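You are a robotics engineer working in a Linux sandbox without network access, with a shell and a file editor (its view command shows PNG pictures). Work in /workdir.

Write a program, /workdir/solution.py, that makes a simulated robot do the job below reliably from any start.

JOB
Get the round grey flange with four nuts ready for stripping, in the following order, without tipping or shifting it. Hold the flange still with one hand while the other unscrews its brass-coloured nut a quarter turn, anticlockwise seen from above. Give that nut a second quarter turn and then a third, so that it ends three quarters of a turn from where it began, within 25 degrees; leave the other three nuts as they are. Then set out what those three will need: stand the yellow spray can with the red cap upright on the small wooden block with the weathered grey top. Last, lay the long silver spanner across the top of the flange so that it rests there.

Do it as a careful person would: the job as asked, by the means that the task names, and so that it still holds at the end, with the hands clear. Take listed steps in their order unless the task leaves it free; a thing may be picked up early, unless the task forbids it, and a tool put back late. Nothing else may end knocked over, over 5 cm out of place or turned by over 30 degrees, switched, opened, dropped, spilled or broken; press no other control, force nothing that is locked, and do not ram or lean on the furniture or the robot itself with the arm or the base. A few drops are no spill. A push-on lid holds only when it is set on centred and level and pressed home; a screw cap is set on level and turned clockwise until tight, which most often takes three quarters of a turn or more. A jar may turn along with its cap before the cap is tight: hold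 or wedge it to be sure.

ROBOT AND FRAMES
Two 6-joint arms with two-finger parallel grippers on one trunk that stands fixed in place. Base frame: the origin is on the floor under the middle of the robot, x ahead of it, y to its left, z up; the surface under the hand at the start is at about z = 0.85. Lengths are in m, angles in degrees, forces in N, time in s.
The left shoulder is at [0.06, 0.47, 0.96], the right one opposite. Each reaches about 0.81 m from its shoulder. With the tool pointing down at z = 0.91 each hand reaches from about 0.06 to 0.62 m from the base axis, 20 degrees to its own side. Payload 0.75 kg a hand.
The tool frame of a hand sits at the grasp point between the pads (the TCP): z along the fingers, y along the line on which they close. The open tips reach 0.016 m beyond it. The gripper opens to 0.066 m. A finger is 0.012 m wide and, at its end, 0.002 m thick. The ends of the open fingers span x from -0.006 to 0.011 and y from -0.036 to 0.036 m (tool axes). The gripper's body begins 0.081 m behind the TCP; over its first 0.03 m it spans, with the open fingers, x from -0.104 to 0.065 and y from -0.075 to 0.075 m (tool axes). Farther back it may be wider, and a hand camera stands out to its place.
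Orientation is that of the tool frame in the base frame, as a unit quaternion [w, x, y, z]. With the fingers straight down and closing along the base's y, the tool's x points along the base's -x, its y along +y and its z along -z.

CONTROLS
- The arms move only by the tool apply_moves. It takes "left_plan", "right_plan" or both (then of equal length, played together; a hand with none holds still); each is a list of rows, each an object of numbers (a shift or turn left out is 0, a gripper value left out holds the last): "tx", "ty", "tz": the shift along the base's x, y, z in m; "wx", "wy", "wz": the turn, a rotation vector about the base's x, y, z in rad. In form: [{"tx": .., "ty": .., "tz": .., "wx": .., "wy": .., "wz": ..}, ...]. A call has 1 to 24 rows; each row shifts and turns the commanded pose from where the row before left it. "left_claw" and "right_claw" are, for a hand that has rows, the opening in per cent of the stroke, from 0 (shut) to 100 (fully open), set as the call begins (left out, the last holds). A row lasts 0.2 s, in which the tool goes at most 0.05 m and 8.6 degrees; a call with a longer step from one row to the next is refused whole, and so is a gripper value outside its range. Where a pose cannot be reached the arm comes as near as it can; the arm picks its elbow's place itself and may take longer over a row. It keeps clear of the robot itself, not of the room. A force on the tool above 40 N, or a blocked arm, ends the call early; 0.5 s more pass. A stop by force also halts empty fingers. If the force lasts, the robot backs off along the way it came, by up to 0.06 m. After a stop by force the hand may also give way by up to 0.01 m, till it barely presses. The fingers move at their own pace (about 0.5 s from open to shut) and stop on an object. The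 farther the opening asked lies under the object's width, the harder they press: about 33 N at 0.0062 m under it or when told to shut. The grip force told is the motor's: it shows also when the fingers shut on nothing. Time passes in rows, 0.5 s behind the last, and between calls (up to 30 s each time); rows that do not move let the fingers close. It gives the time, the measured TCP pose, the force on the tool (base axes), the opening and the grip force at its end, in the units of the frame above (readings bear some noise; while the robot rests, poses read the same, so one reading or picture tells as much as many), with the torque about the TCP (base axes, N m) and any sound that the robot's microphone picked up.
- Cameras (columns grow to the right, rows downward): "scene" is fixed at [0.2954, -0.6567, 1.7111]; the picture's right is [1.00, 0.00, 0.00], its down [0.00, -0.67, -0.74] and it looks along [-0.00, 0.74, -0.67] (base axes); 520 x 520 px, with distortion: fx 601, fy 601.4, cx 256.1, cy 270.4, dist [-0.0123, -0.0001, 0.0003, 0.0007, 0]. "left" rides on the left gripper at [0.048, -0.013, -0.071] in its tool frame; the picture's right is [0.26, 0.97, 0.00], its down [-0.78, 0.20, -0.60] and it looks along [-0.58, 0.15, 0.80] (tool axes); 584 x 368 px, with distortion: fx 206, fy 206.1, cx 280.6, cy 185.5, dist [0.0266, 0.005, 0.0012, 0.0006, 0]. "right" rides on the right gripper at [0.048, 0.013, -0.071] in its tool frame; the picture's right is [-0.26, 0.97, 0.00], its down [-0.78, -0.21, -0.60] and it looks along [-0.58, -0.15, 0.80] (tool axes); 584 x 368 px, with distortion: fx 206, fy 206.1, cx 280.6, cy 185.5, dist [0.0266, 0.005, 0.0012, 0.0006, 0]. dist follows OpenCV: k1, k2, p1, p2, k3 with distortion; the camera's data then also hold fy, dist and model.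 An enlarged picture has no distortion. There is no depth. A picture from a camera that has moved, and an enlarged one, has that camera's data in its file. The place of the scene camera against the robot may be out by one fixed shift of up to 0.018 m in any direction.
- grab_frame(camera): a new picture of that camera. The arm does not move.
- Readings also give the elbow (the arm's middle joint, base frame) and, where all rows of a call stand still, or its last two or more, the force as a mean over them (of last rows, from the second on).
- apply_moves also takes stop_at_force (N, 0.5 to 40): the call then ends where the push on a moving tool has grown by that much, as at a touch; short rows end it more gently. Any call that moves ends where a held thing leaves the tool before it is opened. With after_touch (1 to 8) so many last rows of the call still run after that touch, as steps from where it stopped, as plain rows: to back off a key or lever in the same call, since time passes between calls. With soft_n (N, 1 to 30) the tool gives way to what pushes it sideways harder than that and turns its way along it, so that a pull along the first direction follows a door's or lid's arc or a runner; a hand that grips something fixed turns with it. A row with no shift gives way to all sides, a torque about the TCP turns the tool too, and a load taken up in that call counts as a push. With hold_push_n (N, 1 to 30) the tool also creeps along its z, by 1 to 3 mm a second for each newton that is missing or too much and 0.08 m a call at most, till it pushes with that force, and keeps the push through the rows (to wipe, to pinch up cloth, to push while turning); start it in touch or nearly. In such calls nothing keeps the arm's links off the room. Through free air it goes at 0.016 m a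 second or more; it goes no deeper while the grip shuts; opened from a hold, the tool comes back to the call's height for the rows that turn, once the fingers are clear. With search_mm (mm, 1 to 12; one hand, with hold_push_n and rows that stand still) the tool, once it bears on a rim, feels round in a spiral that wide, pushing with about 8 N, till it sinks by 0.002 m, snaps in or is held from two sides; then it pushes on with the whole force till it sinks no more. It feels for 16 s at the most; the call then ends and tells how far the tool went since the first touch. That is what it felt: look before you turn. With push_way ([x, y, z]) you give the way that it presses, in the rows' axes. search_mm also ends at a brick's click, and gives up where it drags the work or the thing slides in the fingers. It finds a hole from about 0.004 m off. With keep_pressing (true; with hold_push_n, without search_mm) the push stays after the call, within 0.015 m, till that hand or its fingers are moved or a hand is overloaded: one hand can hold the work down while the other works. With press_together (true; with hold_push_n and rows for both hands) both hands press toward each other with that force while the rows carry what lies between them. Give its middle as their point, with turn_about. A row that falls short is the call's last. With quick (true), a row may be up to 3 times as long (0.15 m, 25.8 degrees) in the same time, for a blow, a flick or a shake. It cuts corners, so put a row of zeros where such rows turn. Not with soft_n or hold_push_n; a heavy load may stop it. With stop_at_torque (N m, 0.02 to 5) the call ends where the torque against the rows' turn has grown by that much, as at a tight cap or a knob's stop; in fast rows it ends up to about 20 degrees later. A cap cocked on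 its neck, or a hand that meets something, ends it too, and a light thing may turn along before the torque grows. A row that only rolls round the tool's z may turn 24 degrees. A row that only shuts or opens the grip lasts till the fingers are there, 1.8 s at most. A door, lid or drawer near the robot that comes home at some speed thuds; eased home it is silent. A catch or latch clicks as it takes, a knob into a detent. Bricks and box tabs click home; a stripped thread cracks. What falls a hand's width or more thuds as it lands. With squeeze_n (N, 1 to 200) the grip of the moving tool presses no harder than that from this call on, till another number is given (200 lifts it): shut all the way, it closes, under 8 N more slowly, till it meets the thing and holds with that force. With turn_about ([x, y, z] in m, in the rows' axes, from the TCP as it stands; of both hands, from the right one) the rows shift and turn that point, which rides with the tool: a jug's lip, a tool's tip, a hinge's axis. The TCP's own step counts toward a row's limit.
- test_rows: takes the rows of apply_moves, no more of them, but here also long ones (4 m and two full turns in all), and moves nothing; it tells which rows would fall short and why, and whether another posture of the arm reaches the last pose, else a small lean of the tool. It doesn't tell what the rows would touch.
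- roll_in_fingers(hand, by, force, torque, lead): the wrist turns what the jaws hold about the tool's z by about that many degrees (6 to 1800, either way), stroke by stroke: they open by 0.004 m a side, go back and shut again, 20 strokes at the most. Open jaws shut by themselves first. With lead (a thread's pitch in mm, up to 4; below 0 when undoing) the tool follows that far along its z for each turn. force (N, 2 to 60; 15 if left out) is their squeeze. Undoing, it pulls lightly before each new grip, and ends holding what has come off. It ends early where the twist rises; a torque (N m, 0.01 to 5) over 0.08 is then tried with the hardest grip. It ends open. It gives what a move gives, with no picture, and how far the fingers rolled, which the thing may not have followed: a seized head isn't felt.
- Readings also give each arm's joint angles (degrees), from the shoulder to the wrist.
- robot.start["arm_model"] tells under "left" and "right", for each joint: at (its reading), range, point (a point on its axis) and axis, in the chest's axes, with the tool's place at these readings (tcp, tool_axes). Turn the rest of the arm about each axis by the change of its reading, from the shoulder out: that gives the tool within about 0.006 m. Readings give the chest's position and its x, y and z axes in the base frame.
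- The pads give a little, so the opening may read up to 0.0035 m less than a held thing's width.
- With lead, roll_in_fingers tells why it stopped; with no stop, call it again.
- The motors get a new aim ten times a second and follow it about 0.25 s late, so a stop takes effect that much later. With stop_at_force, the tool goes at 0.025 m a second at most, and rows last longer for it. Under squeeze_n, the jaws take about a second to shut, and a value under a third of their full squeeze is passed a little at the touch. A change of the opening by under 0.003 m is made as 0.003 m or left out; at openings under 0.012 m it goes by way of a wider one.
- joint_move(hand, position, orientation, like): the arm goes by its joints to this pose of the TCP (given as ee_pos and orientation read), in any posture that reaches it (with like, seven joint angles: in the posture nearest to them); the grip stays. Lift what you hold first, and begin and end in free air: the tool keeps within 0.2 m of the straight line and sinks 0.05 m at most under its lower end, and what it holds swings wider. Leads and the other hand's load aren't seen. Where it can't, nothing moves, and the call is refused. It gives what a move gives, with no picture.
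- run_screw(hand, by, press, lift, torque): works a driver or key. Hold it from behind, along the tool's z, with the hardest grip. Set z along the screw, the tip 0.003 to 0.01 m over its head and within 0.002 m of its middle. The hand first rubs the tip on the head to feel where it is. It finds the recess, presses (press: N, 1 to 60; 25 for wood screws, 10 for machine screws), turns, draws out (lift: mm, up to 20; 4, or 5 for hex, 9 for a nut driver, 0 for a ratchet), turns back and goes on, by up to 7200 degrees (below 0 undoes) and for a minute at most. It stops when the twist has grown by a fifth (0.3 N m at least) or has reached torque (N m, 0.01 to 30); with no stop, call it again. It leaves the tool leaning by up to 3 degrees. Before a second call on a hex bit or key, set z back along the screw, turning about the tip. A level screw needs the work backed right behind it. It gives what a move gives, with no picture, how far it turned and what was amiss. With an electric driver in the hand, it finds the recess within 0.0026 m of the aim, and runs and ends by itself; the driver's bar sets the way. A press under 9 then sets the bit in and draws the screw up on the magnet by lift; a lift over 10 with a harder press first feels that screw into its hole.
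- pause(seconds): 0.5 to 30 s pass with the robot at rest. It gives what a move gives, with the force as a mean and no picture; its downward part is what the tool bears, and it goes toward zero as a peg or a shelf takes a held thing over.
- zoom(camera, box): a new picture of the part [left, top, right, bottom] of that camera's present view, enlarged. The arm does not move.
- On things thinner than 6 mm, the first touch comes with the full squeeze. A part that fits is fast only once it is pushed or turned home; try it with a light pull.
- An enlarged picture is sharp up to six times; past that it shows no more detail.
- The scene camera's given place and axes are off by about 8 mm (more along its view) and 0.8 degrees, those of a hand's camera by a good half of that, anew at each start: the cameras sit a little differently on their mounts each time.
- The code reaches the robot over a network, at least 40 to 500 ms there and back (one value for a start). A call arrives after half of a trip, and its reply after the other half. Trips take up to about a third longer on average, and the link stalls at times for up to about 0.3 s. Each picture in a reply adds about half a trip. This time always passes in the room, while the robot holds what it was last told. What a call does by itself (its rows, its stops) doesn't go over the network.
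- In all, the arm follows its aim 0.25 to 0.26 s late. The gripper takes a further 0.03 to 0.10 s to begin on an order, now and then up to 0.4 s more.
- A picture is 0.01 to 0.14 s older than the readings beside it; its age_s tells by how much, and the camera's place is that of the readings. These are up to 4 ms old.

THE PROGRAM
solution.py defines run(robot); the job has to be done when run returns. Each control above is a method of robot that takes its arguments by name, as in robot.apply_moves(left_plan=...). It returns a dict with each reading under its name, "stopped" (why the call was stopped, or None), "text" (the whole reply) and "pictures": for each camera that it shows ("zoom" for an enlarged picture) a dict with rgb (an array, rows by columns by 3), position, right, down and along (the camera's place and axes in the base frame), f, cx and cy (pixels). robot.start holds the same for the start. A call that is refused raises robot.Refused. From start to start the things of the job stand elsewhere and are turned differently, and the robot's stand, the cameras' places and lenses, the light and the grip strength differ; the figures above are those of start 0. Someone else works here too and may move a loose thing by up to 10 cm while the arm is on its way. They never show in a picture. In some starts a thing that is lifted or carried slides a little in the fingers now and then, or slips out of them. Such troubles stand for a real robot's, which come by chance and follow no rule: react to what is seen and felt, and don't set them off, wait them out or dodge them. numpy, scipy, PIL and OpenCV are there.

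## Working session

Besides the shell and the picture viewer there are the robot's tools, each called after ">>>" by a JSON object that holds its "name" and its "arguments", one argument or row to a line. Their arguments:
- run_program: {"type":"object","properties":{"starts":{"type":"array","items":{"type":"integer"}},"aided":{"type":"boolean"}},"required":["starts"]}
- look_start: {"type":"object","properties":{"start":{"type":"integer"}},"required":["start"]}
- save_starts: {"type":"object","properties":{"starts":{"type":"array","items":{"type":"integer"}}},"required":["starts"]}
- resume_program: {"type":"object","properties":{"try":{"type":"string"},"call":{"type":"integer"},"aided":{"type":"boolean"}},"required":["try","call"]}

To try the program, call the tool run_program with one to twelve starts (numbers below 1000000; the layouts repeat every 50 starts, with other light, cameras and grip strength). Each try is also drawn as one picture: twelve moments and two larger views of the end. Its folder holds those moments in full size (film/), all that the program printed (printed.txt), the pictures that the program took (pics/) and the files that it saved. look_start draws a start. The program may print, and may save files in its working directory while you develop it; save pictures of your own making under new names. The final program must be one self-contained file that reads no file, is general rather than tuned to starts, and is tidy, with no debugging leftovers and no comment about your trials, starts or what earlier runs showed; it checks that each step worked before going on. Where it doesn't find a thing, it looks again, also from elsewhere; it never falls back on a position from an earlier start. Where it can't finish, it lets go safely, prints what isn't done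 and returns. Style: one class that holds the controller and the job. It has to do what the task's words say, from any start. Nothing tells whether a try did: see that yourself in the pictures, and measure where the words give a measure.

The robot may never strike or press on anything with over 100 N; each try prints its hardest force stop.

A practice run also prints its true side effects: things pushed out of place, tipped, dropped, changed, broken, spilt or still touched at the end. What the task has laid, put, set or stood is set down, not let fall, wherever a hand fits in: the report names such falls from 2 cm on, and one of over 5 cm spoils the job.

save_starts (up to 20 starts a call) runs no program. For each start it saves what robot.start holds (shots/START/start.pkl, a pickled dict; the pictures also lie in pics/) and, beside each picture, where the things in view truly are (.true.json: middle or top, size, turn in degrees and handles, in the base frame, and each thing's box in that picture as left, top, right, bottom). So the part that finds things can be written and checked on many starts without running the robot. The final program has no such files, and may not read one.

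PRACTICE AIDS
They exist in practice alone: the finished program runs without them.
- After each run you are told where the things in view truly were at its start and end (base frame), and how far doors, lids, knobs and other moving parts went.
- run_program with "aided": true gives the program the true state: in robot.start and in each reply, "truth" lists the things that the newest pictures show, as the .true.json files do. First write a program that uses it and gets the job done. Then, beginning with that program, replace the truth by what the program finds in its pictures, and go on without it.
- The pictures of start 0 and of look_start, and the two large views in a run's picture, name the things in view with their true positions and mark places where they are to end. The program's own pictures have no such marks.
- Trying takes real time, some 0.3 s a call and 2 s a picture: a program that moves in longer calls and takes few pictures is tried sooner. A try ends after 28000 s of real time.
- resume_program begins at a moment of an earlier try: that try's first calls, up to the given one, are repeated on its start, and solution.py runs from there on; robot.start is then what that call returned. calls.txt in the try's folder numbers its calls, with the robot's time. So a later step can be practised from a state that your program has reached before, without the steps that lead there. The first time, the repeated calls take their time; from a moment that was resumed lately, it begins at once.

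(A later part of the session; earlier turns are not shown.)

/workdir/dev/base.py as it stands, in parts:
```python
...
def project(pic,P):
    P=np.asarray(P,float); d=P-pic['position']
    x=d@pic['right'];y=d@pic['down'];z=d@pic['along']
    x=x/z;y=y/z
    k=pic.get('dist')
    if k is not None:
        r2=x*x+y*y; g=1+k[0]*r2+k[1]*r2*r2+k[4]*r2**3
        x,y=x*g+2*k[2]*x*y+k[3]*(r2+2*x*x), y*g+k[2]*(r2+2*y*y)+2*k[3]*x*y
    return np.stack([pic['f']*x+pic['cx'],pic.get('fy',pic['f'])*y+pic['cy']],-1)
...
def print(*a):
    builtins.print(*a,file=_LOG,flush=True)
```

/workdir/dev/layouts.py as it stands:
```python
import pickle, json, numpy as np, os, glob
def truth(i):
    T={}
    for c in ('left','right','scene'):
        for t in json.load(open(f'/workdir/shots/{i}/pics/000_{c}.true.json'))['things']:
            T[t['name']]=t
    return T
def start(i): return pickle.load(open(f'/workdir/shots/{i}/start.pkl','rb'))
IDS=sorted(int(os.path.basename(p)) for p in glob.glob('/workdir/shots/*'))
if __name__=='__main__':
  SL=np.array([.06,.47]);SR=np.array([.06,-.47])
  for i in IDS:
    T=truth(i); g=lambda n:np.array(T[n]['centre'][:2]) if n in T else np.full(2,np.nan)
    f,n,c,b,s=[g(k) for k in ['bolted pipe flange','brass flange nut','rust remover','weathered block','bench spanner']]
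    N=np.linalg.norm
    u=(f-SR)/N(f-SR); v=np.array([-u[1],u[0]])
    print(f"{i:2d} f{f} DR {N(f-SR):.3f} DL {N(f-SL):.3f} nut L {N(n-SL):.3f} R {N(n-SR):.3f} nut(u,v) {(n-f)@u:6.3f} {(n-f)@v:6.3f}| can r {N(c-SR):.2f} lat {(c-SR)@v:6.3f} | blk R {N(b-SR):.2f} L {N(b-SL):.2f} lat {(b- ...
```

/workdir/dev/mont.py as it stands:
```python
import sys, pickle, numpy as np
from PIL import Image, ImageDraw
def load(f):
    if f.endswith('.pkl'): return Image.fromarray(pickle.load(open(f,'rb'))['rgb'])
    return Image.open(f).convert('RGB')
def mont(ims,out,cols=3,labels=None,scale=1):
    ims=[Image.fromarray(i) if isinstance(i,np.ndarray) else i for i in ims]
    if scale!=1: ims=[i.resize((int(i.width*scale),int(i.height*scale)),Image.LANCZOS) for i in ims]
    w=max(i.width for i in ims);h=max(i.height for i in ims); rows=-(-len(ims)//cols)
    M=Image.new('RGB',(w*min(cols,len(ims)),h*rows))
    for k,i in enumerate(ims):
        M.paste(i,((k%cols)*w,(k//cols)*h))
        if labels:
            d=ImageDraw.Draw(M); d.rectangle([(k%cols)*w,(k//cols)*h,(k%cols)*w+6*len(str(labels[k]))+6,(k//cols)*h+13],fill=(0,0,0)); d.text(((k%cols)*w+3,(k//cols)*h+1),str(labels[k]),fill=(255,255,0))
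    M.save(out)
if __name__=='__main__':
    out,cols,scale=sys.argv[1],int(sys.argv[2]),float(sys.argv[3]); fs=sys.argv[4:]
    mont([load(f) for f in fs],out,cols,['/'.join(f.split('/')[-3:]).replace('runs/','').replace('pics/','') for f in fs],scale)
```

View /workdir/dev/m.png

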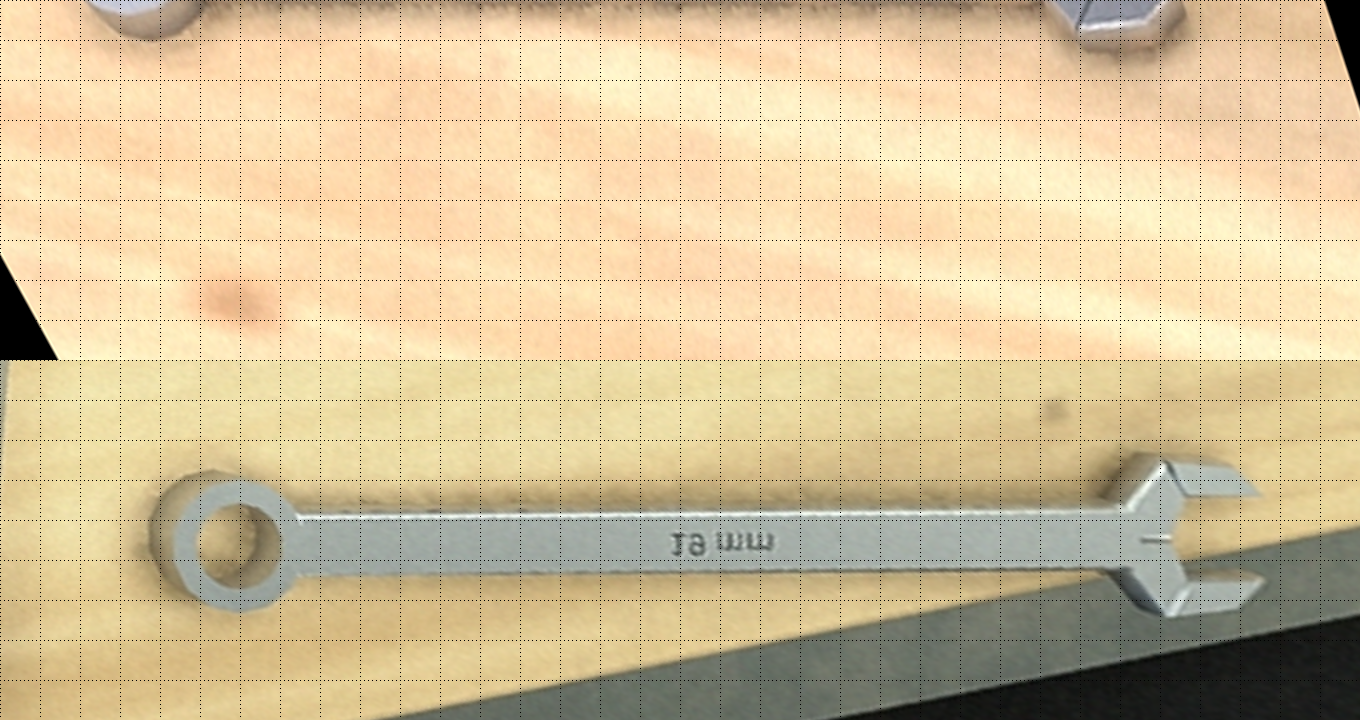

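```bash
cd /workdir; mkdir -p src; cat > src/a_head.py <<'E'
"""Ready a bolted flange for stripping.

The right hand holds the flange down while the left turns the brass nut by three
quarter turns. Then the spray can is stood on the block and the spanner is laid
across the flange.

The scene camera gives the layout. The arms' readings are off by millimetres and
degrees, so each hand looks at a thing with its own camera before it touches it
and aims at the thing as it appears in that arm's own readings.

A pose is a pair (position, rotation matrix) in the base frame. A thing's pose has
its origin on the bench under its middle. Angles are in degrees.
"""
import cv2
import numpy as np
from scipy.ndimage import gaussian_filter1d
from scipy.spatial.transform import Rotation

UP = np.array([0.0, 0.0, 1.0])
BENCH_Z = 0.85

# The things of the job (m). The flange's x axis points at the brass nut.
FLANGE_R, BORE_R, FLANGE_H, BOLT_R = 0.075, 0.030, 0.034, 0.054
NUT_FLATS, BRASS_TOP, STUD_R, STUD_TOP = 0.019, 0.0513, 0.0053, 0.056
CAN_R, CAN_H, CAP_R = 0.030, 0.235, 0.027
BLOCK = (0.150, 0.070, 0.040)
BEAM, NAIL_TOP = (0.420, 0.090, 0.070), 0.102
SPANNER_L, SPANNER_W, SPANNER_H = 0.268, 0.0147, 0.0065
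TOP = dict(flange=FLANGE_H, block=BLOCK[2], beam=BEAM[2], spanner=SPANNER_H, can=CAN_H)

# The gripper (m, tool frame).
FULL_GAP, TIP_Z = 0.066, 0.0156
E
cat > src/b_geom.py <<'E'


# ------------------------------------------------------------------ geometry

def turn(axis, degrees):
    """Rotation matrix of a turn about a unit axis."""
    return Rotation.from_rotvec(np.radians(degrees) * np.asarray(axis, float)).as_matrix()


def rotvec(matrix):
    return Rotation.from_matrix(matrix).as_rotvec()


def heading(vector):
    return float(np.degrees(np.arctan2(vector[1], vector[0])))


def bearing(degrees):
    """Level unit vector with this heading."""
    return np.array([np.cos(np.radians(degrees)), np.sin(np.radians(degrees)), 0.0])


def wrap(degrees, period=360.0):
    return (degrees + period / 2) % period - period / 2


def level_distance(a, b):
    return float(np.hypot(a[0] - b[0], a[1] - b[1]))


def tool_axes(yaw, pitch, roll=0.0):
    """Tool orientation; the fingers point level at pitch 0 and straight down at 90."""
    down = np.diag([-1.0, 1.0, -1.0])
    return turn(UP, yaw) @ turn([0, 1, 0], pitch - 90) @ down @ turn(UP, roll)


def on_bench(x, y, yaw=0.0):
    return np.array([x, y, BENCH_Z]), turn(UP, yaw)


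def place(pose, points):
    """Points given in a pose's own frame, in the frame that the pose is given in."""
    return pose[0] + np.asarray(points, float) @ pose[1].T


def local(pose, points):
    return (np.asarray(points, float) - pose[0]) @ pose[1]


def yaw_of(pose):
    return heading(pose[1][:, 0])


def tilt_of(pose):
    return float(np.degrees(np.arccos(np.clip(pose[1][2, 2], -1, 1))))


def finger_corners(side, gap):
    """Corners of one finger's hull in the tool frame."""
    y = gap / 2 + np.array([0, 0.002, 0.002, 0, 0.003, 0.022, 0.021, 0.003, 0.004, 0.022, 0.022, 0.004])
    x = [0.0085, 0.0085, -0.0015, -0.0015, 0.030, 0.030, -0.029, -0.029, 0.02, 0.02, -0.02, -0.02]
    z = [TIP_Z] * 4 + [-0.045, -0.045, -0.052, -0.052] + [-0.076] * 4
    return np.c_[x, side * y, z]
E
cat > src/c_vision.py <<'E'


# -------------------------------------------------------------------- vision

# What the inside of an edge has against its outside, as weights on: lighter,
# darker, bluer, yellower, redder, greener. A clear edge scores 1 or more.
LIGHTER = np.array([9.0, 0, 0, 0, 0, 0])
DARKER = np.array([0, 5.0, 0, 0, 0, 0])
GREYER = np.array([0, 0, 11.0, 0, 0, 0])
YELLOWER = np.array([0, 0, 0, 5.0, 0, 0])
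REDDER = np.array([0, 0, 0, 0, 5.0, 0])
GREENER = np.array([0, 0, 0, 0, 0, 5.0])


def project(view, points):
    """Pixels at which points show; those behind the camera land far outside."""
    d = np.asarray(points, float) - view["position"]
    depth = d @ view["along"]
    x, y = (np.clip(d @ view[a] / np.maximum(depth, 1e-4), -4, 4) for a in ("right", "down"))
    k1, k2, p1, p2, k3 = view.get("dist", np.zeros(5))
    r2 = x * x + y * y
    gain = 1 + r2 * (k1 + r2 * (k2 + r2 * k3))
    gain = np.maximum(gain, 0.7)
    u = x * gain + 2 * p1 * x * y + p2 * (r2 + 2 * x * x)
    v = y * gain + p1 * (r2 + 2 * y * y) + 2 * p2 * x * y
    pixels = np.stack([view["f"] * u + view["cx"], view.get("fy", view["f"]) * v + view["cy"]], -1)
    return np.where(depth[..., None] > 1e-4, pixels, -1e4)


def sample(image, pixels):
    """Image values at a 2-D array of pixels; 0 outside the image."""
    pixels = pixels.astype(np.float32)
    return cv2.remap(image, pixels[..., 0], pixels[..., 1], cv2.INTER_LINEAR)


def colour_maps(rgb):
    """Lightness, blueness and redness of each pixel."""
    r, g, b = cv2.split(cv2.GaussianBlur(rgb.astype(np.float32), (0, 0), 0.7))
    return cv2.merge([(r + g + b) / 765, (b - r) / (b + r + 20), (r - g) / (r + g + 20)])


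def make_view(picture, hulls=()):
    """A picture with its colour maps and a mask that is 0 where one of the hulls hides it."""
    view = dict(picture, maps=colour_maps(picture["rgb"]))
    clear = np.ones(picture["rgb"].shape[:2], np.float32)
    for hull in hulls:
        ahead = hull[(hull - view["position"]) @ view["along"] > 0.004]
        if len(ahead) > 2:
            pixels = project(dict(view, dist=np.zeros(5)), ahead)
            cv2.fillConvexPoly(clear, cv2.convexHull(pixels.astype(np.int32)), 0)
    margin = int(0.025 * view["f"]) | 1 if hulls else 1
    view["clear"] = cv2.erode(clear, np.ones((margin, margin)))
    return view


def ramp(value, low, high):
    return np.clip((value - low) / (high - low), 0, 1)


def wood_colour(view):
    """Lightness, blueness and redness of the bench top in this view."""
    x, y = np.meshgrid(np.arange(0.25, 0.75, 0.01), np.arange(-0.7, 0.7, 0.01))
    pixels = project(view, np.dstack([x, y, np.full_like(x, BENCH_Z)]))
    seen = sample(view["maps"], pixels)[sample(view["clear"], pixels) > 0.99]
    light, blue, red = seen.T
    wood = seen[(light > 0.35) & (blue < -0.06) & (blue > -0.4) & (red < 0.2)]
    return np.median(wood, axis=0) if len(wood) > 30 else np.array([0.8, -0.18, 0.07])


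def surface_classes(maps, wood):
    """How well each pixel matches the surfaces that matter, from 0 to 1."""
    light, blue, red = maps[..., 0] / wood[0], maps[..., 1] - wood[1], maps[..., 2] - wood[2]
    plain = ramp(blue, 0.45, 0.35) * ramp(np.abs(red + 0.05), 0.16, 0.10)
    return dict(
        wood=ramp(blue, 0.08, 0.03) * ramp(blue, -0.22, -0.14) * ramp(light, 0.35, 0.5) * ramp(red, 0.2, 0.12),
        flange=plain * ramp(blue, 0.11, 0.17) * ramp(light, 0.3, 0.42) * ramp(light, 0.98, 0.86),
        block=plain * ramp(blue, 0.01, 0.05) * ramp(blue, 0.20, 0.15) * ramp(light, 0.42, 0.55) * ramp(light, 1.04, 0.96),
        beam=plain * ramp(blue + light - 1, 0.04, 0.12) * ramp(light, 0.98, 1.04),
        spanner=plain * ramp(blue, 0.04, 0.13) * ramp(light, 0.35, 0.5),
        red=ramp(red, 0.15, 0.25) * ramp(maps[..., 1], -0.15, -0.25) * ramp(light, 0.1, 0.2),
        yellow=ramp(blue, -0.18, -0.32) * ramp(red, 0.14, 0.07) * ramp(light, 0.15, 0.3))


def templates(name, u, v):
    """(surface, region, weight) triples that describe a flat-topped thing from above."""
    def box(length, width):
        return (np.abs(u) < length / 2) & (np.abs(v) < width / 2)

    r = np.hypot(u, v)
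    if name == "flange":
        return [("flange", (r > BORE_R + 0.003) & (r < FLANGE_R - 0.003), 1.0),
                ("flange", (r > FLANGE_R + 0.01) & (r < FLANGE_R + 0.04), -0.8),
                ("flange", r < BORE_R - 0.005, -0.15)]
    if name == "spanner":
        beside = (np.abs(u) < 0.09) & (np.abs(np.abs(v) - 0.022) < 0.006)
        beyond = (np.abs(np.abs(u) - 0.165) < 0.02) & (np.abs(v) < 0.008)
        return [("spanner", box(0.24, 0.010), 1.0), ("spanner", beside & (v > 0), -0.6),
                ("spanner", beside & (v < 0), -0.6), ("spanner", beyond, -0.5)]
    length, width, _ = BLOCK if name == "block" else BEAM
    return [(name, box(length - 0.006, width - 0.006), 1.0),
            (name, box(length + 0.05, width + 0.05) & ~box(length + 0.01, width + 0.01), -0.9)]


def search(view, name, near, reach):
    """The best match for a thing within reach of a pose, on that pose's bench plane: (pose, score)."""
    step = 0.003 if name == "spanner" else 0.004
    half = int(dict(flange=0.12, block=0.12, spanner=0.19, beam=0.25, can=0.02)[name] / step)
    span = int(reach / step) + half
    x, y = np.meshgrid(*[np.arange(-span, span + 1) * step] * 2)
    plane = near[0], near[1] @ turn(UP, -yaw_of(near))
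    wood = wood_colour(view)

    def layer(height):
        pixels = project(view, place(plane, np.dstack([x, y, np.full_like(x, height)])))
        clear = (sample(view["clear"], pixels) > 0.99).astype(np.float32)
        return surface_classes(sample(view["maps"], pixels), wood), clear

    def mean_over(values, clear, region, least):
        kernel = (region / region.sum()).astype(np.float32)
        total, seen = (cv2.filter2D(a.astype(np.float32), -1, kernel, borderType=cv2.BORDER_CONSTANT)
                       for a in (values * clear, clear))
        return total / np.maximum(seen, least)

    ku, kv = np.meshgrid(*[np.arange(-half, half + 1) * step] * 2)
    if name == "can":
        disc = np.hypot(ku, kv) < 0.02
        bands = [("red", 0.225, 0.25), ("red", 0.205, 0.25), ("red", 0.30, -0.25), ("yellow", 0.205, -0.2),
                 ("yellow", 0.13, 0.25), ("yellow", 0.10, 0.15), ("yellow", 0.07, 0.1), ("yellow", -0.06, -0.1)]
        layers = [(layer(height), surface, weight) for surface, height, weight in bands]
        scores = [(0.0, sum(w * mean_over(classes[s], clear, disc, 0.6) for (classes, clear), s, w in layers))]
    else:
        classes, clear = layer(TOP[name])
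        scores = []
        for yaw in np.arange(0.0, 180.0, dict(flange=180, block=9, spanner=3, beam=4)[name]):
            c, s = np.cos(np.radians(yaw)), np.sin(np.radians(yaw))
            scores.append((yaw, sum(w * mean_over(classes[surface], clear, region, 0.5 if w > 0 else 0.3)
                                    for surface, region, w in templates(name, c * ku + s * kv, c * kv - s * ku))))
    inside = np.hypot(x, y) <= reach
    yaw, score = max(scores, key=lambda pair: pair[1][inside].max())
    best = np.unravel_index(np.argmax(np.where(inside, score, -9)), score.shape)
    return (place(plane, [x[best], y[best], 0]), plane[1] @ turn(UP, yaw)), float(score[best])


def line(a, b, count, kind):
    """Edge points (position, direction, kind) from a to b, with the inside on their left."""
    a, b = np.asarray(a, float), np.asarray(b, float)
    along = (np.arange(count)[:, None] + 0.5) / count
    return np.c_[a + along * (b - a), np.tile(np.r_[(b - a) / np.linalg.norm(b - a), kind], (count, 1))]


def arc(radius, z, start, end, count, kind, centre=(0.0, 0.0)):
    a = np.radians(start + (end - start) * (np.arange(count) + 0.5) / count)
    way = np.sign(end - start)
    return np.c_[centre[0] + radius * np.cos(a), centre[1] + radius * np.sin(a), np.full(count, z),
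                 -way * np.sin(a), way * np.cos(a), np.zeros(count), np.tile(kind, (count, 1))]


def polygon(corners, z, spacing, kind):
    pairs = zip(corners, corners[1:] + corners[:1])
    return np.vstack([line([*a, z], [*b, z], max(2, round(level_distance(a, b) / spacing)), kind) for a, b in pairs])


def facing(eye, radius):
    """Headings between which a round upright thing's wall faces the eye."""
    half = np.degrees(np.arccos(min(1.0, radius / max(np.hypot(eye[0], eye[1]), 1e-6))))
    return heading(eye) - half, heading(eye) + half


def flanks(eye, radius, low, high, count, kind):
    left, right = (radius * bearing(a) for a in facing(eye, radius))
    return np.vstack([line(right + low * UP, right + high * UP, count, kind),
                      line(left + high * UP, left + low * UP, count, kind)])


def flange_outline(eye):
    start, end = facing(eye, FLANGE_R)
    count = int((end - start) / 5)
    parts = [arc(FLANGE_R, FLANGE_H, end, start + 360, 72 - count, GREYER),
             arc(BORE_R, FLANGE_H, 360, 0, 40, LIGHTER + GREYER)]
    if count > 8:
        parts += [arc(FLANGE_R, FLANGE_H, start + 10, end - 10, count, LIGHTER),
                  arc(FLANGE_R, 0.0, start + 10, end - 10, count // 2, (GREYER + DARKER) / 2),
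                  flanks(eye, FLANGE_R, 0.003, FLANGE_H - 0.003, 3, GREYER)]
    return np.vstack(parts)


def nut_outline(eye):
    """The brass nut's top face, with a corner on the x axis, and the end of its stud."""
    corners = [tuple(NUT_FLATS / np.sqrt(3) * bearing(60 * k)[:2]) for k in range(6)]
    edges = polygon(corners, BRASS_TOP, 0.0012, YELLOWER + LIGHTER)
    start, end = facing(eye, STUD_R)
    return np.vstack([edges, arc(STUD_R, BRASS_TOP, start, end, 10, DARKER)])


def can_outline(eye):
    start, end = facing(eye, CAN_R)
    front = start + 12, end - 12
    parts = [flanks(eye, CAN_R, 0.045, 0.150, 14, YELLOWER), flanks(eye, CAN_R, 0.160, 0.172, 3, REDDER),
             flanks(eye, CAP_R, 0.190, 0.226, 10, REDDER), arc(CAN_R, 0.0, *front, 10, YELLOWER),
             arc(CAN_R, 0.158, *front, 10, REDDER), arc(CAP_R, 0.185, *front, 10, REDDER)]
    if eye[2] > CAN_H:
        parts.append(arc(CAP_R - 0.002, CAN_H - 0.001, end + 10, start + 350, 14, REDDER))
    return np.vstack(parts)


def slab_outline(size, kind):
    x, y = size[0] / 2, size[1] / 2
    return polygon([(x, y), (-x, y), (-x, -y), (x, -y)], size[2], size[1] / 14, kind)


def spanner_outline(eye):
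    """The spanner with its ring at -x and its open jaw at +x."""
    w, z = SPANNER_W / 2, SPANNER_H
    jaw = [(0.100, -w), (0.111, -0.0193), (0.128, -0.0175), (0.134, -0.0098), (0.116, -0.0098), (0.111, 0.0)]
    jaw += [(x, -y) for x, y in reversed(jaw[:-1])]
    return np.vstack([line([-0.10, -w, z], [0.098, -w, z], 36, GREYER), line([0.098, w, z], [-0.10, w, z], 36, GREYER),
                      arc(0.016, z, 35, 325, 18, GREYER, (-0.118, 0)), arc(0.010, z, 360, 0, 12, GREYER, (-0.118, 0))]
                     + [line([*a, z], [*b, z], 3, GREYER) for a, b in zip(jaw, jaw[1:])])


OUTLINES = dict(flange=flange_outline, can=can_outline, spanner=spanner_outline,
                block=lambda eye: slab_outline(BLOCK, 1.3 * GREYER),
                beam=lambda eye: slab_outline(BEAM, (LIGHTER + GREYER) * 0.7))


def nudged(pose, change):
    """A pose shifted by change[:3] and turned about its own origin by the rotation vector change[3:]."""
    return pose[0] + change[:3], Rotation.from_rotvec(change[3:]).as_matrix() @ pose[1]


def find_edges(view, pixels, normals, kinds, window):
    """For each point, the offset along its normal to the likeliest edge, and that edge's strength."""
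    blur = max(1.0, window / 4)
    steps = np.arange(-int(2.5 * window + 3 * blur), int(2.5 * window + 3 * blur) + 1)
    spots = pixels[:, None] + steps[None, :, None] * normals[:, None]
    sideways = blur * normals[:, None, ::-1] * [1, -1]
    profile = sum(sample(view["maps"], spots + k * sideways) for k in (-1, 0, 1)) / 3
    fall = -gaussian_filter1d(profile, blur, axis=1, order=1, mode="nearest") * 2.5 * np.hypot(blur, 1.2)
    response = (np.maximum(np.stack([fall, -fall], -1), 0).reshape(*fall.shape[:2], 6) * kinds[:, None]).sum(-1)
    response *= gaussian_filter1d(sample(view["clear"], spots), blur, axis=1) > 0.98
    before, middle, after = response[:, :-2], response[:, 1:-1], response[:, 2:]
    peak = (middle > before) & (middle >= after) & (before > 0) & (after > 0)
    score = peak * np.tanh(middle) * np.exp(-0.5 * (steps[1:-1] / window) ** 2)
    row, best = np.arange(len(pixels)), score.argmax(axis=1)
    a, b, c = before[row, best], middle[row, best], after[row, best]
    offset = steps[1:-1][best] + 0.5 * (c - a) / np.maximum(2 * b - a - c, 1e-6)
    found = score[row, best] > 0.01
    return np.where(found, offset, 0.0), found * ramp(b, 0.15, 0.7)


def fit(view, outline, guess, spread, window):
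    """Draw an outline onto the picture's edges.

    spread holds how far the guess may be off (x, y, z in m, then turns about them in
    degrees) and window how far its edges may be from the true ones (m). Returns the
    pose, the share of the visible outline that lies on edges, and the share visible.
    """
    prior = np.r_[spread[:3], np.radians(spread[3:])] ** -2.0
    pose = guess
    middle = place(guess, outline(local(guess, view["position"]))[:, :3]).mean(axis=0)
    scale = view["f"] / np.linalg.norm(middle - view["position"])
    finest = max(1.2, 0.0006 * scale)
    for width in np.r_[np.geomspace(max(window * scale, finest), finest, 9), finest, finest]:
        edges = outline(local(pose, view["position"]))
        pixels = project(view, place(pose, edges[:, :3]))
        along = project(view, place(pose, edges[:, :3] + 1e-4 * edges[:, 3:6])) - pixels
        normals = along[:, ::-1] * [-1, 1] / (np.linalg.norm(along, axis=1, keepdims=True) + 1e-12)
        visible = sample(view["clear"], pixels[None])[0] > 0.99
        offset, strength = find_edges(view, pixels, normals, edges[:, 6:], width)
        slopes = np.stack([((project(view, place(nudged(pose, 1e-5 * axis), edges[:, :3])) - pixels)
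                            * normals).sum(axis=1) / 1e-5 for axis in np.eye(6)], axis=1) * visible[:, None]
        strayed = np.r_[pose[0] - guess[0], rotvec(pose[1] @ guess[1].T)]
        change = np.zeros(6)
        for _ in range(4):
            weight = strength / (1 + ((offset - slopes @ change) / (0.6 * width)) ** 2) ** 2 / width ** 2
            change = np.linalg.solve(slopes.T @ (weight[:, None] * slopes) + np.diag(prior),
                                     slopes.T @ (weight * offset) - prior * strayed)
        pose = nudged(pose, change)
    on_edge = strength * (np.abs(offset - slopes @ change) < 1.3 * finest) * visible
    return pose, float(on_edge.sum() / max(visible.sum(), 1)), float(visible.mean())
E
cat > dev/lib.py <<'E'
import sys,types,glob,pickle,json,os
sys.path.insert(0,'/workdir/dev')
from mont import mont
def build(parts=None):
    fs=sorted(glob.glob('/workdir/src/*.py'))
    return ''.join(open(f).read() for f in fs if parts is None or os.path.basename(f)[0] in parts)
S=types.ModuleType('S'); exec(compile(build(),'solution','exec'),S.__dict__)
globals().update({k:v for k,v in S.__dict__.items() if not k.startswith('__')})
np.set_printoptions(precision=4,suppress=True,linewidth=200)
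def qR(q): return Rotation.from_quat([q[1],q[2],q[3],q[0]]).as_matrix()
def draw(view,outline,pose,im=None,col=(255,0,255),k=1):
    if im is None:
        im=view['rgb'].copy()
        if k!=1: im=cv2.resize(im,None,fx=k,fy=k,interpolation=cv2.INTER_CUBIC)
    e=outline(local(pose,view['position']))
    for u in (project(view,place(pose,e[:,:3]))+.5)*k-.5:
        if abs(u).max()<5000: cv2.circle(im,(int(round(u[0]*16)),int(round(u[1]*16))),14,col,-1,cv2.LINE_AA,4)
    return im
TN=dict(flange='bolted pipe flange',can='rust remover',block='weathered block',spanner='bench spanner',beam='pine trial beam')
E
cat > dev/t_scene.py <<'E'
from lib import *
from layouts import truth,start,IDS
import time
ims=[]
for i in IDS:
    v=make_view(start(i)['pictures']['scene']); T=truth(i); s=f'{i:2d}'; im=v['rgb'].copy(); off=None; t0=time.time()
    if 'pine trial beam' not in T and 'outer nail' in T: T['pine trial beam']=dict(centre=np.array(T['outer nail']['centre'])-[0,.16,0],yaw=90)
    for n in TN:
        p,sc=search(v,n,on_bench(.45,0),.62)
        res=[fit(v,OUTLINES[n],(p[0],p[1]@turn(UP,a)),[.02,.02,1e-4,.01,.01,8],.008) for a in ((0,180) if n=='spanner' else (0,))]
        p,sup,vis=max(res,key=lambda r:r[1]); draw(v,OUTLINES[n],p,im)
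        if TN[n] in T:
            e=(p[0][:2]-T[TN[n]]['centre'][:2])*1000
            if off is None: off=e
            else: e=e-off
            ye=wrap(yaw_of(p)-T[TN[n]]['yaw'],360 if n=='spanner' else 180) if n not in('flange','can') else 0
        else: e=(np.nan,np.nan);ye=0
        s+=f' |{n[:2]} {sc:.2f} {sup:.2f} {e[0]:4.0f}{e[1]:4.0f}'+(f' {ye:2.0f}' if n not in('flange','can') else '')
    print(s,f'{time.time()-t0:.1f}s'); ims.append(im)
pickle.dump(ims,open('/tmp/ims.pkl','wb'))
E
python3 dev/t_scene.py
```

```text
 0 |fl 0.89 0.94  -10  17 |ca 0.88 0.57    1  -1 |bl 0.97 0.97   -0  -2 -0 |sp 0.91 0.94   -1   1  0 |be 0.89 0.95   -0  -2  0 5.7s
 1 |fl 0.89 0.97   -5  -7 |ca 0.99 0.44    9  18 |bl 0.99 0.79   -0   2 -0 |sp 0.89 0.94    7  -0 -1 |be 0.95 0.99   -3  -0 -1 5.8s
 2 |fl 0.89 0.99  -19   5 |ca 0.98 0.81   -6 -16 |bl 0.99 0.80   -7  -4  0 |sp 0.96 0.89   -7   4 -0 |be 0.96 0.98    2  -3 -0 5.8s
 3 |fl 0.88 0.98    3 -12 |ca 1.00 0.88   -8 -21 |bl 0.98 0.98   -2  -4  0 |sp 0.94 0.94   -2   5 -0 |be 0.92 0.94  nan nan  0 5.9s
 4 |fl 0.88 0.98    1   5 |ca 0.62 0.84    0 -11 |bl 0.97 0.78   -2  -8  1 |sp 0.91 0.97   -7   6  1 |be 0.96 0.90    5 -11  1 5.9s
 5 |fl 0.89 0.96    5 -15 |ca 1.00 0.63   -7   0 |bl 0.97 0.72    2   1  0 |sp 0.90 0.86    6  -4 -0 |be 0.88 1.00   -0   1 -0 5.8s
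 6 |fl 0.88 0.97    2   6 |ca 0.74 0.79   -2   1 |bl 0.99 1.00   -2   1 -0 |sp 0.95 0.98   -2   5 -1 |be 0.94 1.00   -2  -1 -0 5.6s
 7 |fl 0.88 0.87    8  22 |ca 0.80 0.84   -5  -6 |bl 0.98 0.96   -1  -6  0 |sp 0.94 0.90   -1   1  1 |be 0.98 0.99   -0  -3  0 5.5s
 8 |fl 0.83 0.98   -9  -0 |ca 1.00 0.92   -6 -11 |bl 0.90 0.95    1  -3  0 |sp 0.95 0.33  404  35 106 |be 0.93 0.96    3  -1  0 5.4s
 9 |fl 0.89 0.94    1   6 |ca 0.91 0.52    7  -1 |bl 0.96 0.85   -2  -1 -1 |sp 0.92 0.99    4   2 -1 |be 0.56 0.94   -1  -3 -1 5.3s
10 |fl 0.86 0.69  -37  13 |ca 0.93 0.54   10 -12 |bl 0.97 0.84  -13  -3 -1 |sp 0.94 0.84  -14  19  0 |be 0.96 0.60   -0  -3 -1 5.3s
11 |fl 0.87 0.96   -5  13 |ca 0.99 0.50    5 -21 |bl 1.00 0.99   -6  -6  0 |sp 0.97 0.94   -4   3 -1 |be 0.92 0.91  nan nan  0 5.5s
12 |fl 0.91 0.98  -19   1 |ca 1.00 0.51    2   9 |bl 0.99 1.00   -4   1 -1 |sp 0.94 1.00    4   4 -1 |be 0.93 0.91  nan nan  0 5.6s
13 |fl 0.87 0.97  -27  21 |ca 0.99 0.60  -20 -12 |bl 0.99 0.80   -9  -3  0 |sp 0.97 0.90   -7   6 -0 |be 0.88 0.89   -1  -4 -0 5.6s
14 |fl 0.84 0.71   -9  39 |ca 1.00 0.49    5 -24 |bl 0.98 0.74   -8  -3 -1 |sp 0.97 0.81  -13   1  1 |be 0.98 0.86   -2  -2 -0 5.5s
15 |fl 0.89 0.96  -16  -8 |ca 0.94 0.65  -21 -18 |bl 0.97 0.67   -8  -4 -1 |sp 0.94 0.98   -5   3 -1 |be 0.81 0.83   -2  -4 -1 5.5s
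16 |fl 0.89 1.00   -9   3 |ca 0.87 0.54   11   2 |bl 0.71 0.37 -454  40 -63 |sp 0.92 0.99   -3  -1  0 |be 0.98 0.99    4  -1  1 5.5s
17 |fl 0.86 0.94    3   7 |ca 0.90 0.54    5 -15 |bl 0.92 0.91   -4  -3 -1 |sp 0.95 0.36  -45-616 169 |be 0.98 0.95   -0  -3 -0 5.7s
18 |fl 0.82 0.62  -30  52 |ca 0.85 0.57   -0 -17 |bl 0.97 0.81    5 -13  0 |sp 0.97 0.81   -4  22 -179 |be 0.89 0.65  nan nan  0 5.7s
19 |fl 0.89 0.93   18 -12 |ca 0.97 0.70   -4 -14 |bl 0.99 0.98    1  -1 -0 |sp 0.92 0.99    1   3  0 |be 0.92 0.96    1  -0  0 5.5s
20 |fl 0.87 0.98  -25 -11 |ca 0.82 0.39   13  -6 |bl 0.97 1.00    3   0 -0 |sp 0.93 0.93   -2  -5  1 |be 0.77 1.00    7   2  1 5.5s
21 |fl 0.87 0.82  -26  -5 |ca 0.98 0.48  -39 -31 |bl 0.97 0.81  -19 -12 -1 |sp 0.97 0.82   -4  10 -1 |be 0.90 0.50   -4  -6 -1 5.6s
22 |fl 0.87 0.66   -3  14 |ca 0.97 0.41  -22 -13 |bl 0.98 0.70   -3  -6 -0 |sp 0.96 0.85   -7   2 -0 |be 0.92 0.69   -1  -4 -1 5.5s
23 |fl 0.87 0.98   -5  -8 |ca 1.00 0.79    3 -23 |bl 0.96 0.94    3  -7  2 |sp 0.82 0.94   -7  -0  1 |be 0.92 0.91  nan nan  0 5.4s
24 |fl 0.88 0.97   -1 -15 |ca 0.95 0.90   -3 -16 |bl 0.99 0.91   -1  -0 -0 |sp 0.95 1.00   -1   3 -0 |be 0.86 0.96    2  -2  0 5.4s
25 |fl 0.87 0.76  -14   6 |ca 0.89 0.47    6 -12 |bl 0.81 0.46  -21  -8  1 |sp 0.97 0.86   -7   1 -1 |be 0.98 0.67   -2  -2 -0 5.3s
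26 |fl 0.87 0.98    2   6 |ca 1.00 0.70   -9 -13 |bl 0.98 0.91   -4  -1  1 |sp 0.93 0.84   -3   1  1 |be 0.97 0.99    1  -1 -0 5.2s
27 |fl 0.90 0.98  -11   1 |ca 0.99 0.45   10  -6 |bl 0.99 0.59   -6  -2  1 |sp 0.98 0.23  506-171 15 |be 0.93 0.91    3  -3 -0 5.3s
28 |fl 0.90 0.98  -25 -18 |ca 1.00 0.67  -17 -13 |bl 0.99 1.00   -5  -2 -0 |sp 0.95 0.94    2   2 -0 |be 0.92 0.91   -3  -2 -1 5.3s
29 |fl 0.89 0.90  -19  -8 |ca 0.98 0.48   -1  -7 |bl 0.97 0.84  -15  -9 -2 |sp 0.96 0.90   -8   3 -1 |be 0.90 0.53   -3  -2 -1 5.3s
30 |fl 0.90 0.99   -6  -0 |ca 1.00 0.88   -9  -2 |bl 0.97 0.69   -2   4 -1 |sp 0.93 1.00    4   3 -1 |be 0.95 0.99   -4   0 -1 5.3s
31 |fl 0.87 0.92  -19   5 |ca 1.00 0.79  -10  -7 |bl 0.97 0.99    1  -3 -0 |sp 1.00 0.38  402-582 162 |be 0.93 0.91  nan nan  0 5.1s
32 |fl 0.88 0.94   -5  -3 |ca 0.74 0.86    1   2 |bl 0.97 1.00    2  -1 -0 |sp 0.92 0.96   -1  -3  0 |be 0.98 1.00    2  -1  0 5.3s
33 |fl 0.90 0.98    3  22 |ca 0.67 0.75   -3  -6 |bl 0.99 1.00   -0  -5 -0 |sp 0.90 0.86   -1   1 -0 |be 0.98 0.98    2  -4 -0 5.3s
34 |fl 0.89 0.98   -2  -1 |ca 0.94 0.89    0 -13 |bl 0.99 0.99    1  -6  0 |sp 0.95 1.00   -2  -1  1 |be 0.92 0.91    4  -3  0 5.2s
```

```bash
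cd /workdir; cat > dev/t_dims.py <<'E'
from lib import *
L=lambda r,n:pickle.load(open(f'/workdir/runs/006_start{r}/{n}.pkl','rb'))
ims=[]
for r in (8,11,17):
    T=L(r,'truth'); v=make_view(L(r,'s_can')); c=T['rust remover']['centre']
    p,sc=search(v,'can',on_bench(c[0],c[1]),.06)
    ol=lambda eye:np.vstack([flanks(eye,CAN_R,.05,.14,20,YELLOWER),arc(CAN_R,0,facing(eye,CAN_R)[0]+10,facing(eye,CAN_R)[1]-10,20,YELLOWER)])
    p,sup,vis=fit(v,ol,p,[.03,.03,.02,.8,.8,.01],.008); print(r,p[0],c,sup)
    eye=local(p,v['position']); a=heading(eye)
    # unrolled surface at r=0.03 and r=0.027
    for rad in (.03,.027):
        A,Z=np.meshgrid(np.radians(a+np.linspace(-85,85,120)),np.arange(.25,-.01,-.00033333))
        im=sample(v['rgb'],project(v,place(p,np.dstack([rad*np.cos(A),rad*np.sin(A),Z])))); im[::30,:14]=0; im[::150,:40]=0; ims.append(im)
    U,Z=np.meshgrid(np.arange(-.04,.04,.00033333),np.arange(.25,-.01,-.00033333))
    im=sample(v['rgb'],project(v,place(p,U[...,None]*bearing(a+90)+Z[...,None]*UP))); im[::3,::30]=0; im[::30,::3]=0; ims.append(im)
mont([np.hstack(ims)],'/workdir/dev/m.png',1)
E
python3 dev/t_dims.py
```

```text
8 [ 0.3524 -0.2277  0.881 ] [0.341, -0.235, 0.967] 1.0
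11 [ 0.4001 -0.2277  0.8883] [0.388, -0.214, 0.967] 0.85
17 [ 0.3768 -0.328   0.8844] [0.364, -0.317, 0.967] 1.0
```

View /workdir/dev/m.png

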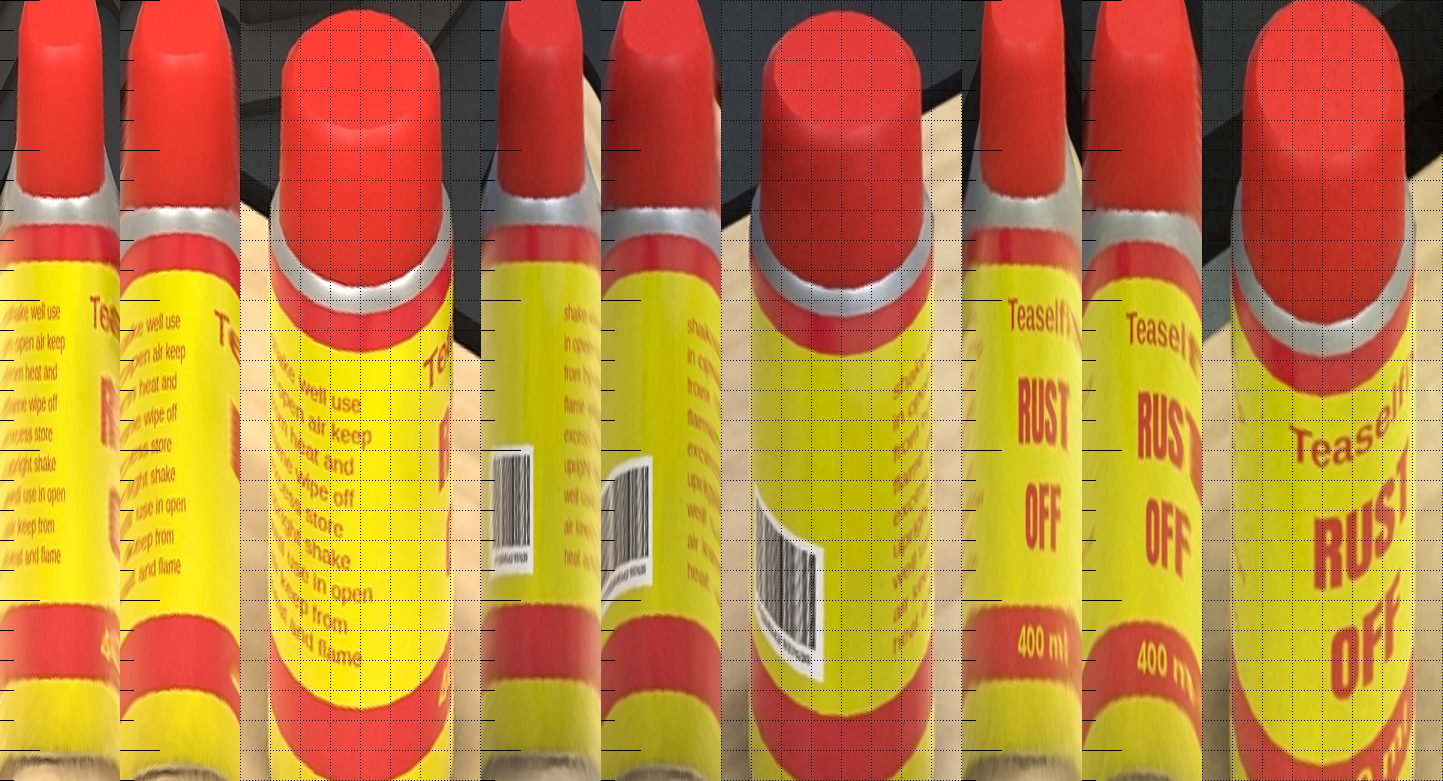

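```bash
cd /workdir; cat > dev/calib.py <<'E'
from lib import *
from scipy.optimize import least_squares
from scipy.sparse import lil_matrix
def targets(v,outline,pose,w=None):
    eye=local(pose,v['position']); e=outline(eye); px=project(v,place(pose,e[:,:3]))
    al=project(v,place(pose,e[:,:3]+1e-4*e[:,3:6]))-px; n=al[:,::-1]*[-1,1]/np.linalg.norm(al,axis=1,keepdims=True)
    sc=v['f']/np.linalg.norm(place(pose,e[:,:3]).mean(0)-v['position'])
    off,st=find_edges(v,px,n,e[:,6:],max(1.5,(w or .001)*sc)); st=st*(sample(v['clear'],px[None])[0]>.99)
    return eye,px+off[:,None]*n,n,st,sc
def calibrate(items,make,dims,spread,rounds=4,w0=.002,prior=None):
    """items: [view,pose]; make(dims,item)->outline"""
    keys=list(dims); anchor=[it[1] for it in items]
    for r in range(rounds):
        T=[targets(it[0],make(dims,it),it[1],w0*.7**r) for it in items]
        def res(x):
            d=dict(zip(keys,x[:len(keys)])); out=[]
            for i,(it,(eye,tg,n,st,sc)) in enumerate(zip(items,T)):
                p=nudged(it[1],x[len(keys)+6*i:][:6]); px=project(it[0],place(p,make(d,it)(eye)[:,:3]))
                out.append(((px-tg)*n).sum(1)*st/max(1,sc*.0004))
                out.append(np.r_[p[0]-anchor[i][0],rotvec(p[1]@anchor[i][1].T)]/np.r_[spread[:3],np.radians(spread[3:])]*.5)
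            out.append((x[:len(keys)]-np.array([dims[k] for k in keys]))/.01)
            return np.concatenate(out)
        x0=np.r_[[dims[k] for k in keys],np.zeros(6*len(items))]; sp=lil_matrix((len(res(x0)),len(x0)),dtype=int); sp[:,:len(keys)]=1; row=0
        for i,t in enumerate(T): sp[row:row+len(t[1])+6,len(keys)+6*i:len(keys)+6*i+6]=1; row+=len(t[1])+6
        s=least_squares(res,x0,loss='soft_l1',f_scale=.7,x_scale=np.r_[np.full(len(keys),.001),np.tile([.001]*3+[.01]*3,len(items))],jac_sparsity=sp,diff_step=None,max_nfev=25,tr_options=dict(atol=1e-9,btol=1e-9))
        dims=dict(zip(keys,s.x[:len(keys)]))
        for i,it in enumerate(items): it[1]=nudged(it[1],s.x[len(keys)+6*i:][:6])
    print({k:round(float(v),4) for k,v in dims.items()},'rms',np.median(np.abs(s.fun)))
    return dims
L=lambda r,n:pickle.load(open(f'/workdir/runs/006_start{r}/{n}.pkl','rb'))
def hand_view(p,h):
    st=p['state']; pose=np.array(st[h+'_ee_pos']),qR(st[h+'_orientation'])
    return make_view(p,[place(pose,finger_corners(s,st[h+'_finger_gap'])) for s in(1,-1)])
E
cat > dev/t_dims.py <<'E'
from calib import *
def can(d,it=None):
    def o(eye):
        start,end=facing(eye,.03); fr=start+15,end-15; R=d['R']
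        def side(r0,r1,z0,z1,n,k):
            l,r=(bearing(a) for a in facing(eye,.027)); return np.vstack([line(r*r0+z0*UP,r*r1+z1*UP,n,k),line(l*r1+z1*UP,l*r0+z0*UP,n,k)])
        return np.vstack([flanks(eye,R,.055,.16,14,YELLOWER),side(d['c0'],d['c1'],.192,.222,10,REDDER),arc(R,0,*fr,10,YELLOWER),arc(R,d['a'],*fr,10,REDDER),arc(R,d['b'],*fr,10,GREENER),
          arc(R,d['c'],*fr,10,REDDER),arc(R,d['d'],*fr,10,GREENER),arc(d['c0'],d['e'],*fr,10,REDDER),arc(d['t'],.235,end+35,start+325,14,REDDER)])
    return o
dims=dict(R=.031,c0=.0275,c1=.0265,a=.0244,b=.05,c=.1675,d=.18,e=.1865,t=.023)
items=[]
for r in (8,10,11,17):
    c=L(r,'truth')['rust remover']['centre']
    for n in ('s_can','r_c0','r_c1','r_c1_z'):
        v=make_view(L(r,n)) if n[0]=='s' else hand_view(L(r,n),'right')
        p,sc=search(v,'can',on_bench(c[0],c[1]),.06)
        p,sup,vis=fit(v,can(dims),p,[.03,.03,.02]+([.8,.8,.01] if n[0]=='s' else [4,4,.01]),.01); print(r,n,(p[0]-[c[0],c[1],.85])*1000,rotvec(p[1]).round(3)*57.3,round(sc,2),round(sup,2),round(vis,2))
        if sup>.5: items.append([v,p])
dims=calibrate(items,can,dims,np.array([.03,.03,.02,3,3,.01]))
mont([draw(v,can(dims),p) for v,p in items[:8]],'/workdir/dev/m.png',4,scale=.68)
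E
python3 dev/t_dims.py
```

```text
8 s_can [-8.9471 -6.3668  2.1686] [ 0.1719 -0.0573  0.    ] 1.0 0.84 1.0
8 r_c0 [  1.2458   0.1853 -17.3476] [ 0.2292  1.3752 -0.    ] 0.5 0.94 0.44
8 r_c1 [  3.2698   1.9482 -13.6193] [-0.0573  2.4639  0.    ] 0.68 1.0 0.58
8 r_c1_z [  1.4399  -1.5224 -13.1851] [-1.0887  2.7504 -0.    ] 0.7 0.78 0.58
10 s_can [-36.8843   2.1108  14.5645] [ 0.4011  1.3179 -0.    ] 0.92 0.83 1.0
10 r_c0 [-7.2053  7.9075 -2.1572] [0.5157 1.3752 0.    ] 0.5 0.89 0.36
10 r_c1 [ 25.8348  15.0009 -10.0297] [0.8022 2.1774 0.    ] 0.64 0.4 0.64
10 r_c1_z [ 27.254   13.9514 -10.1023] [0.8595 1.0887 0.    ] 0.65 0.29 0.64
11 s_can [-3.136  -4.3301 15.8938] [-0.0573  0.0573  0.    ] 0.99 0.9 1.0
11 r_c0 [26.9193  8.0926  3.8817] [-0.8022 -3.3807 -0.    ] 0.7 0.97 0.66
11 r_c1 [23.1962  8.9797 10.3015] [-0.9741 -3.9537 -0.    ] 0.88 0.96 0.66
11 r_c1_z [17.6213  5.3107 10.541 ] [-1.7763 -2.5212 -0.    ] 0.88 0.7 0.65
17 s_can [ 3.1452 -5.3788 15.3259] [ 0.1146  0.2865 -0.    ] 0.91 0.91 1.0
17 r_c0 [12.8639  3.2338  0.1782] [ 0.4011 -1.2606  0.    ] 0.59 0.96 0.61
17 r_c1 [12.5967  1.2185  3.6255] [ 0.1146 -1.4325  0.    ] 0.79 0.99 0.62
17 r_c1_z [10.1931 -2.8832  4.1249] [-1.146  -1.0314 -0.    ] 0.79 0.68 0.61
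{'R': 0.0313, 'c0': 0.0281, 'c1': 0.0276, 'a': 0.0248, 'b': 0.0498, 'c': 0.1682, 'd': 0.1806, 'e': 0.1868, 't': 0.0244} rms 0.10159667975054223
```

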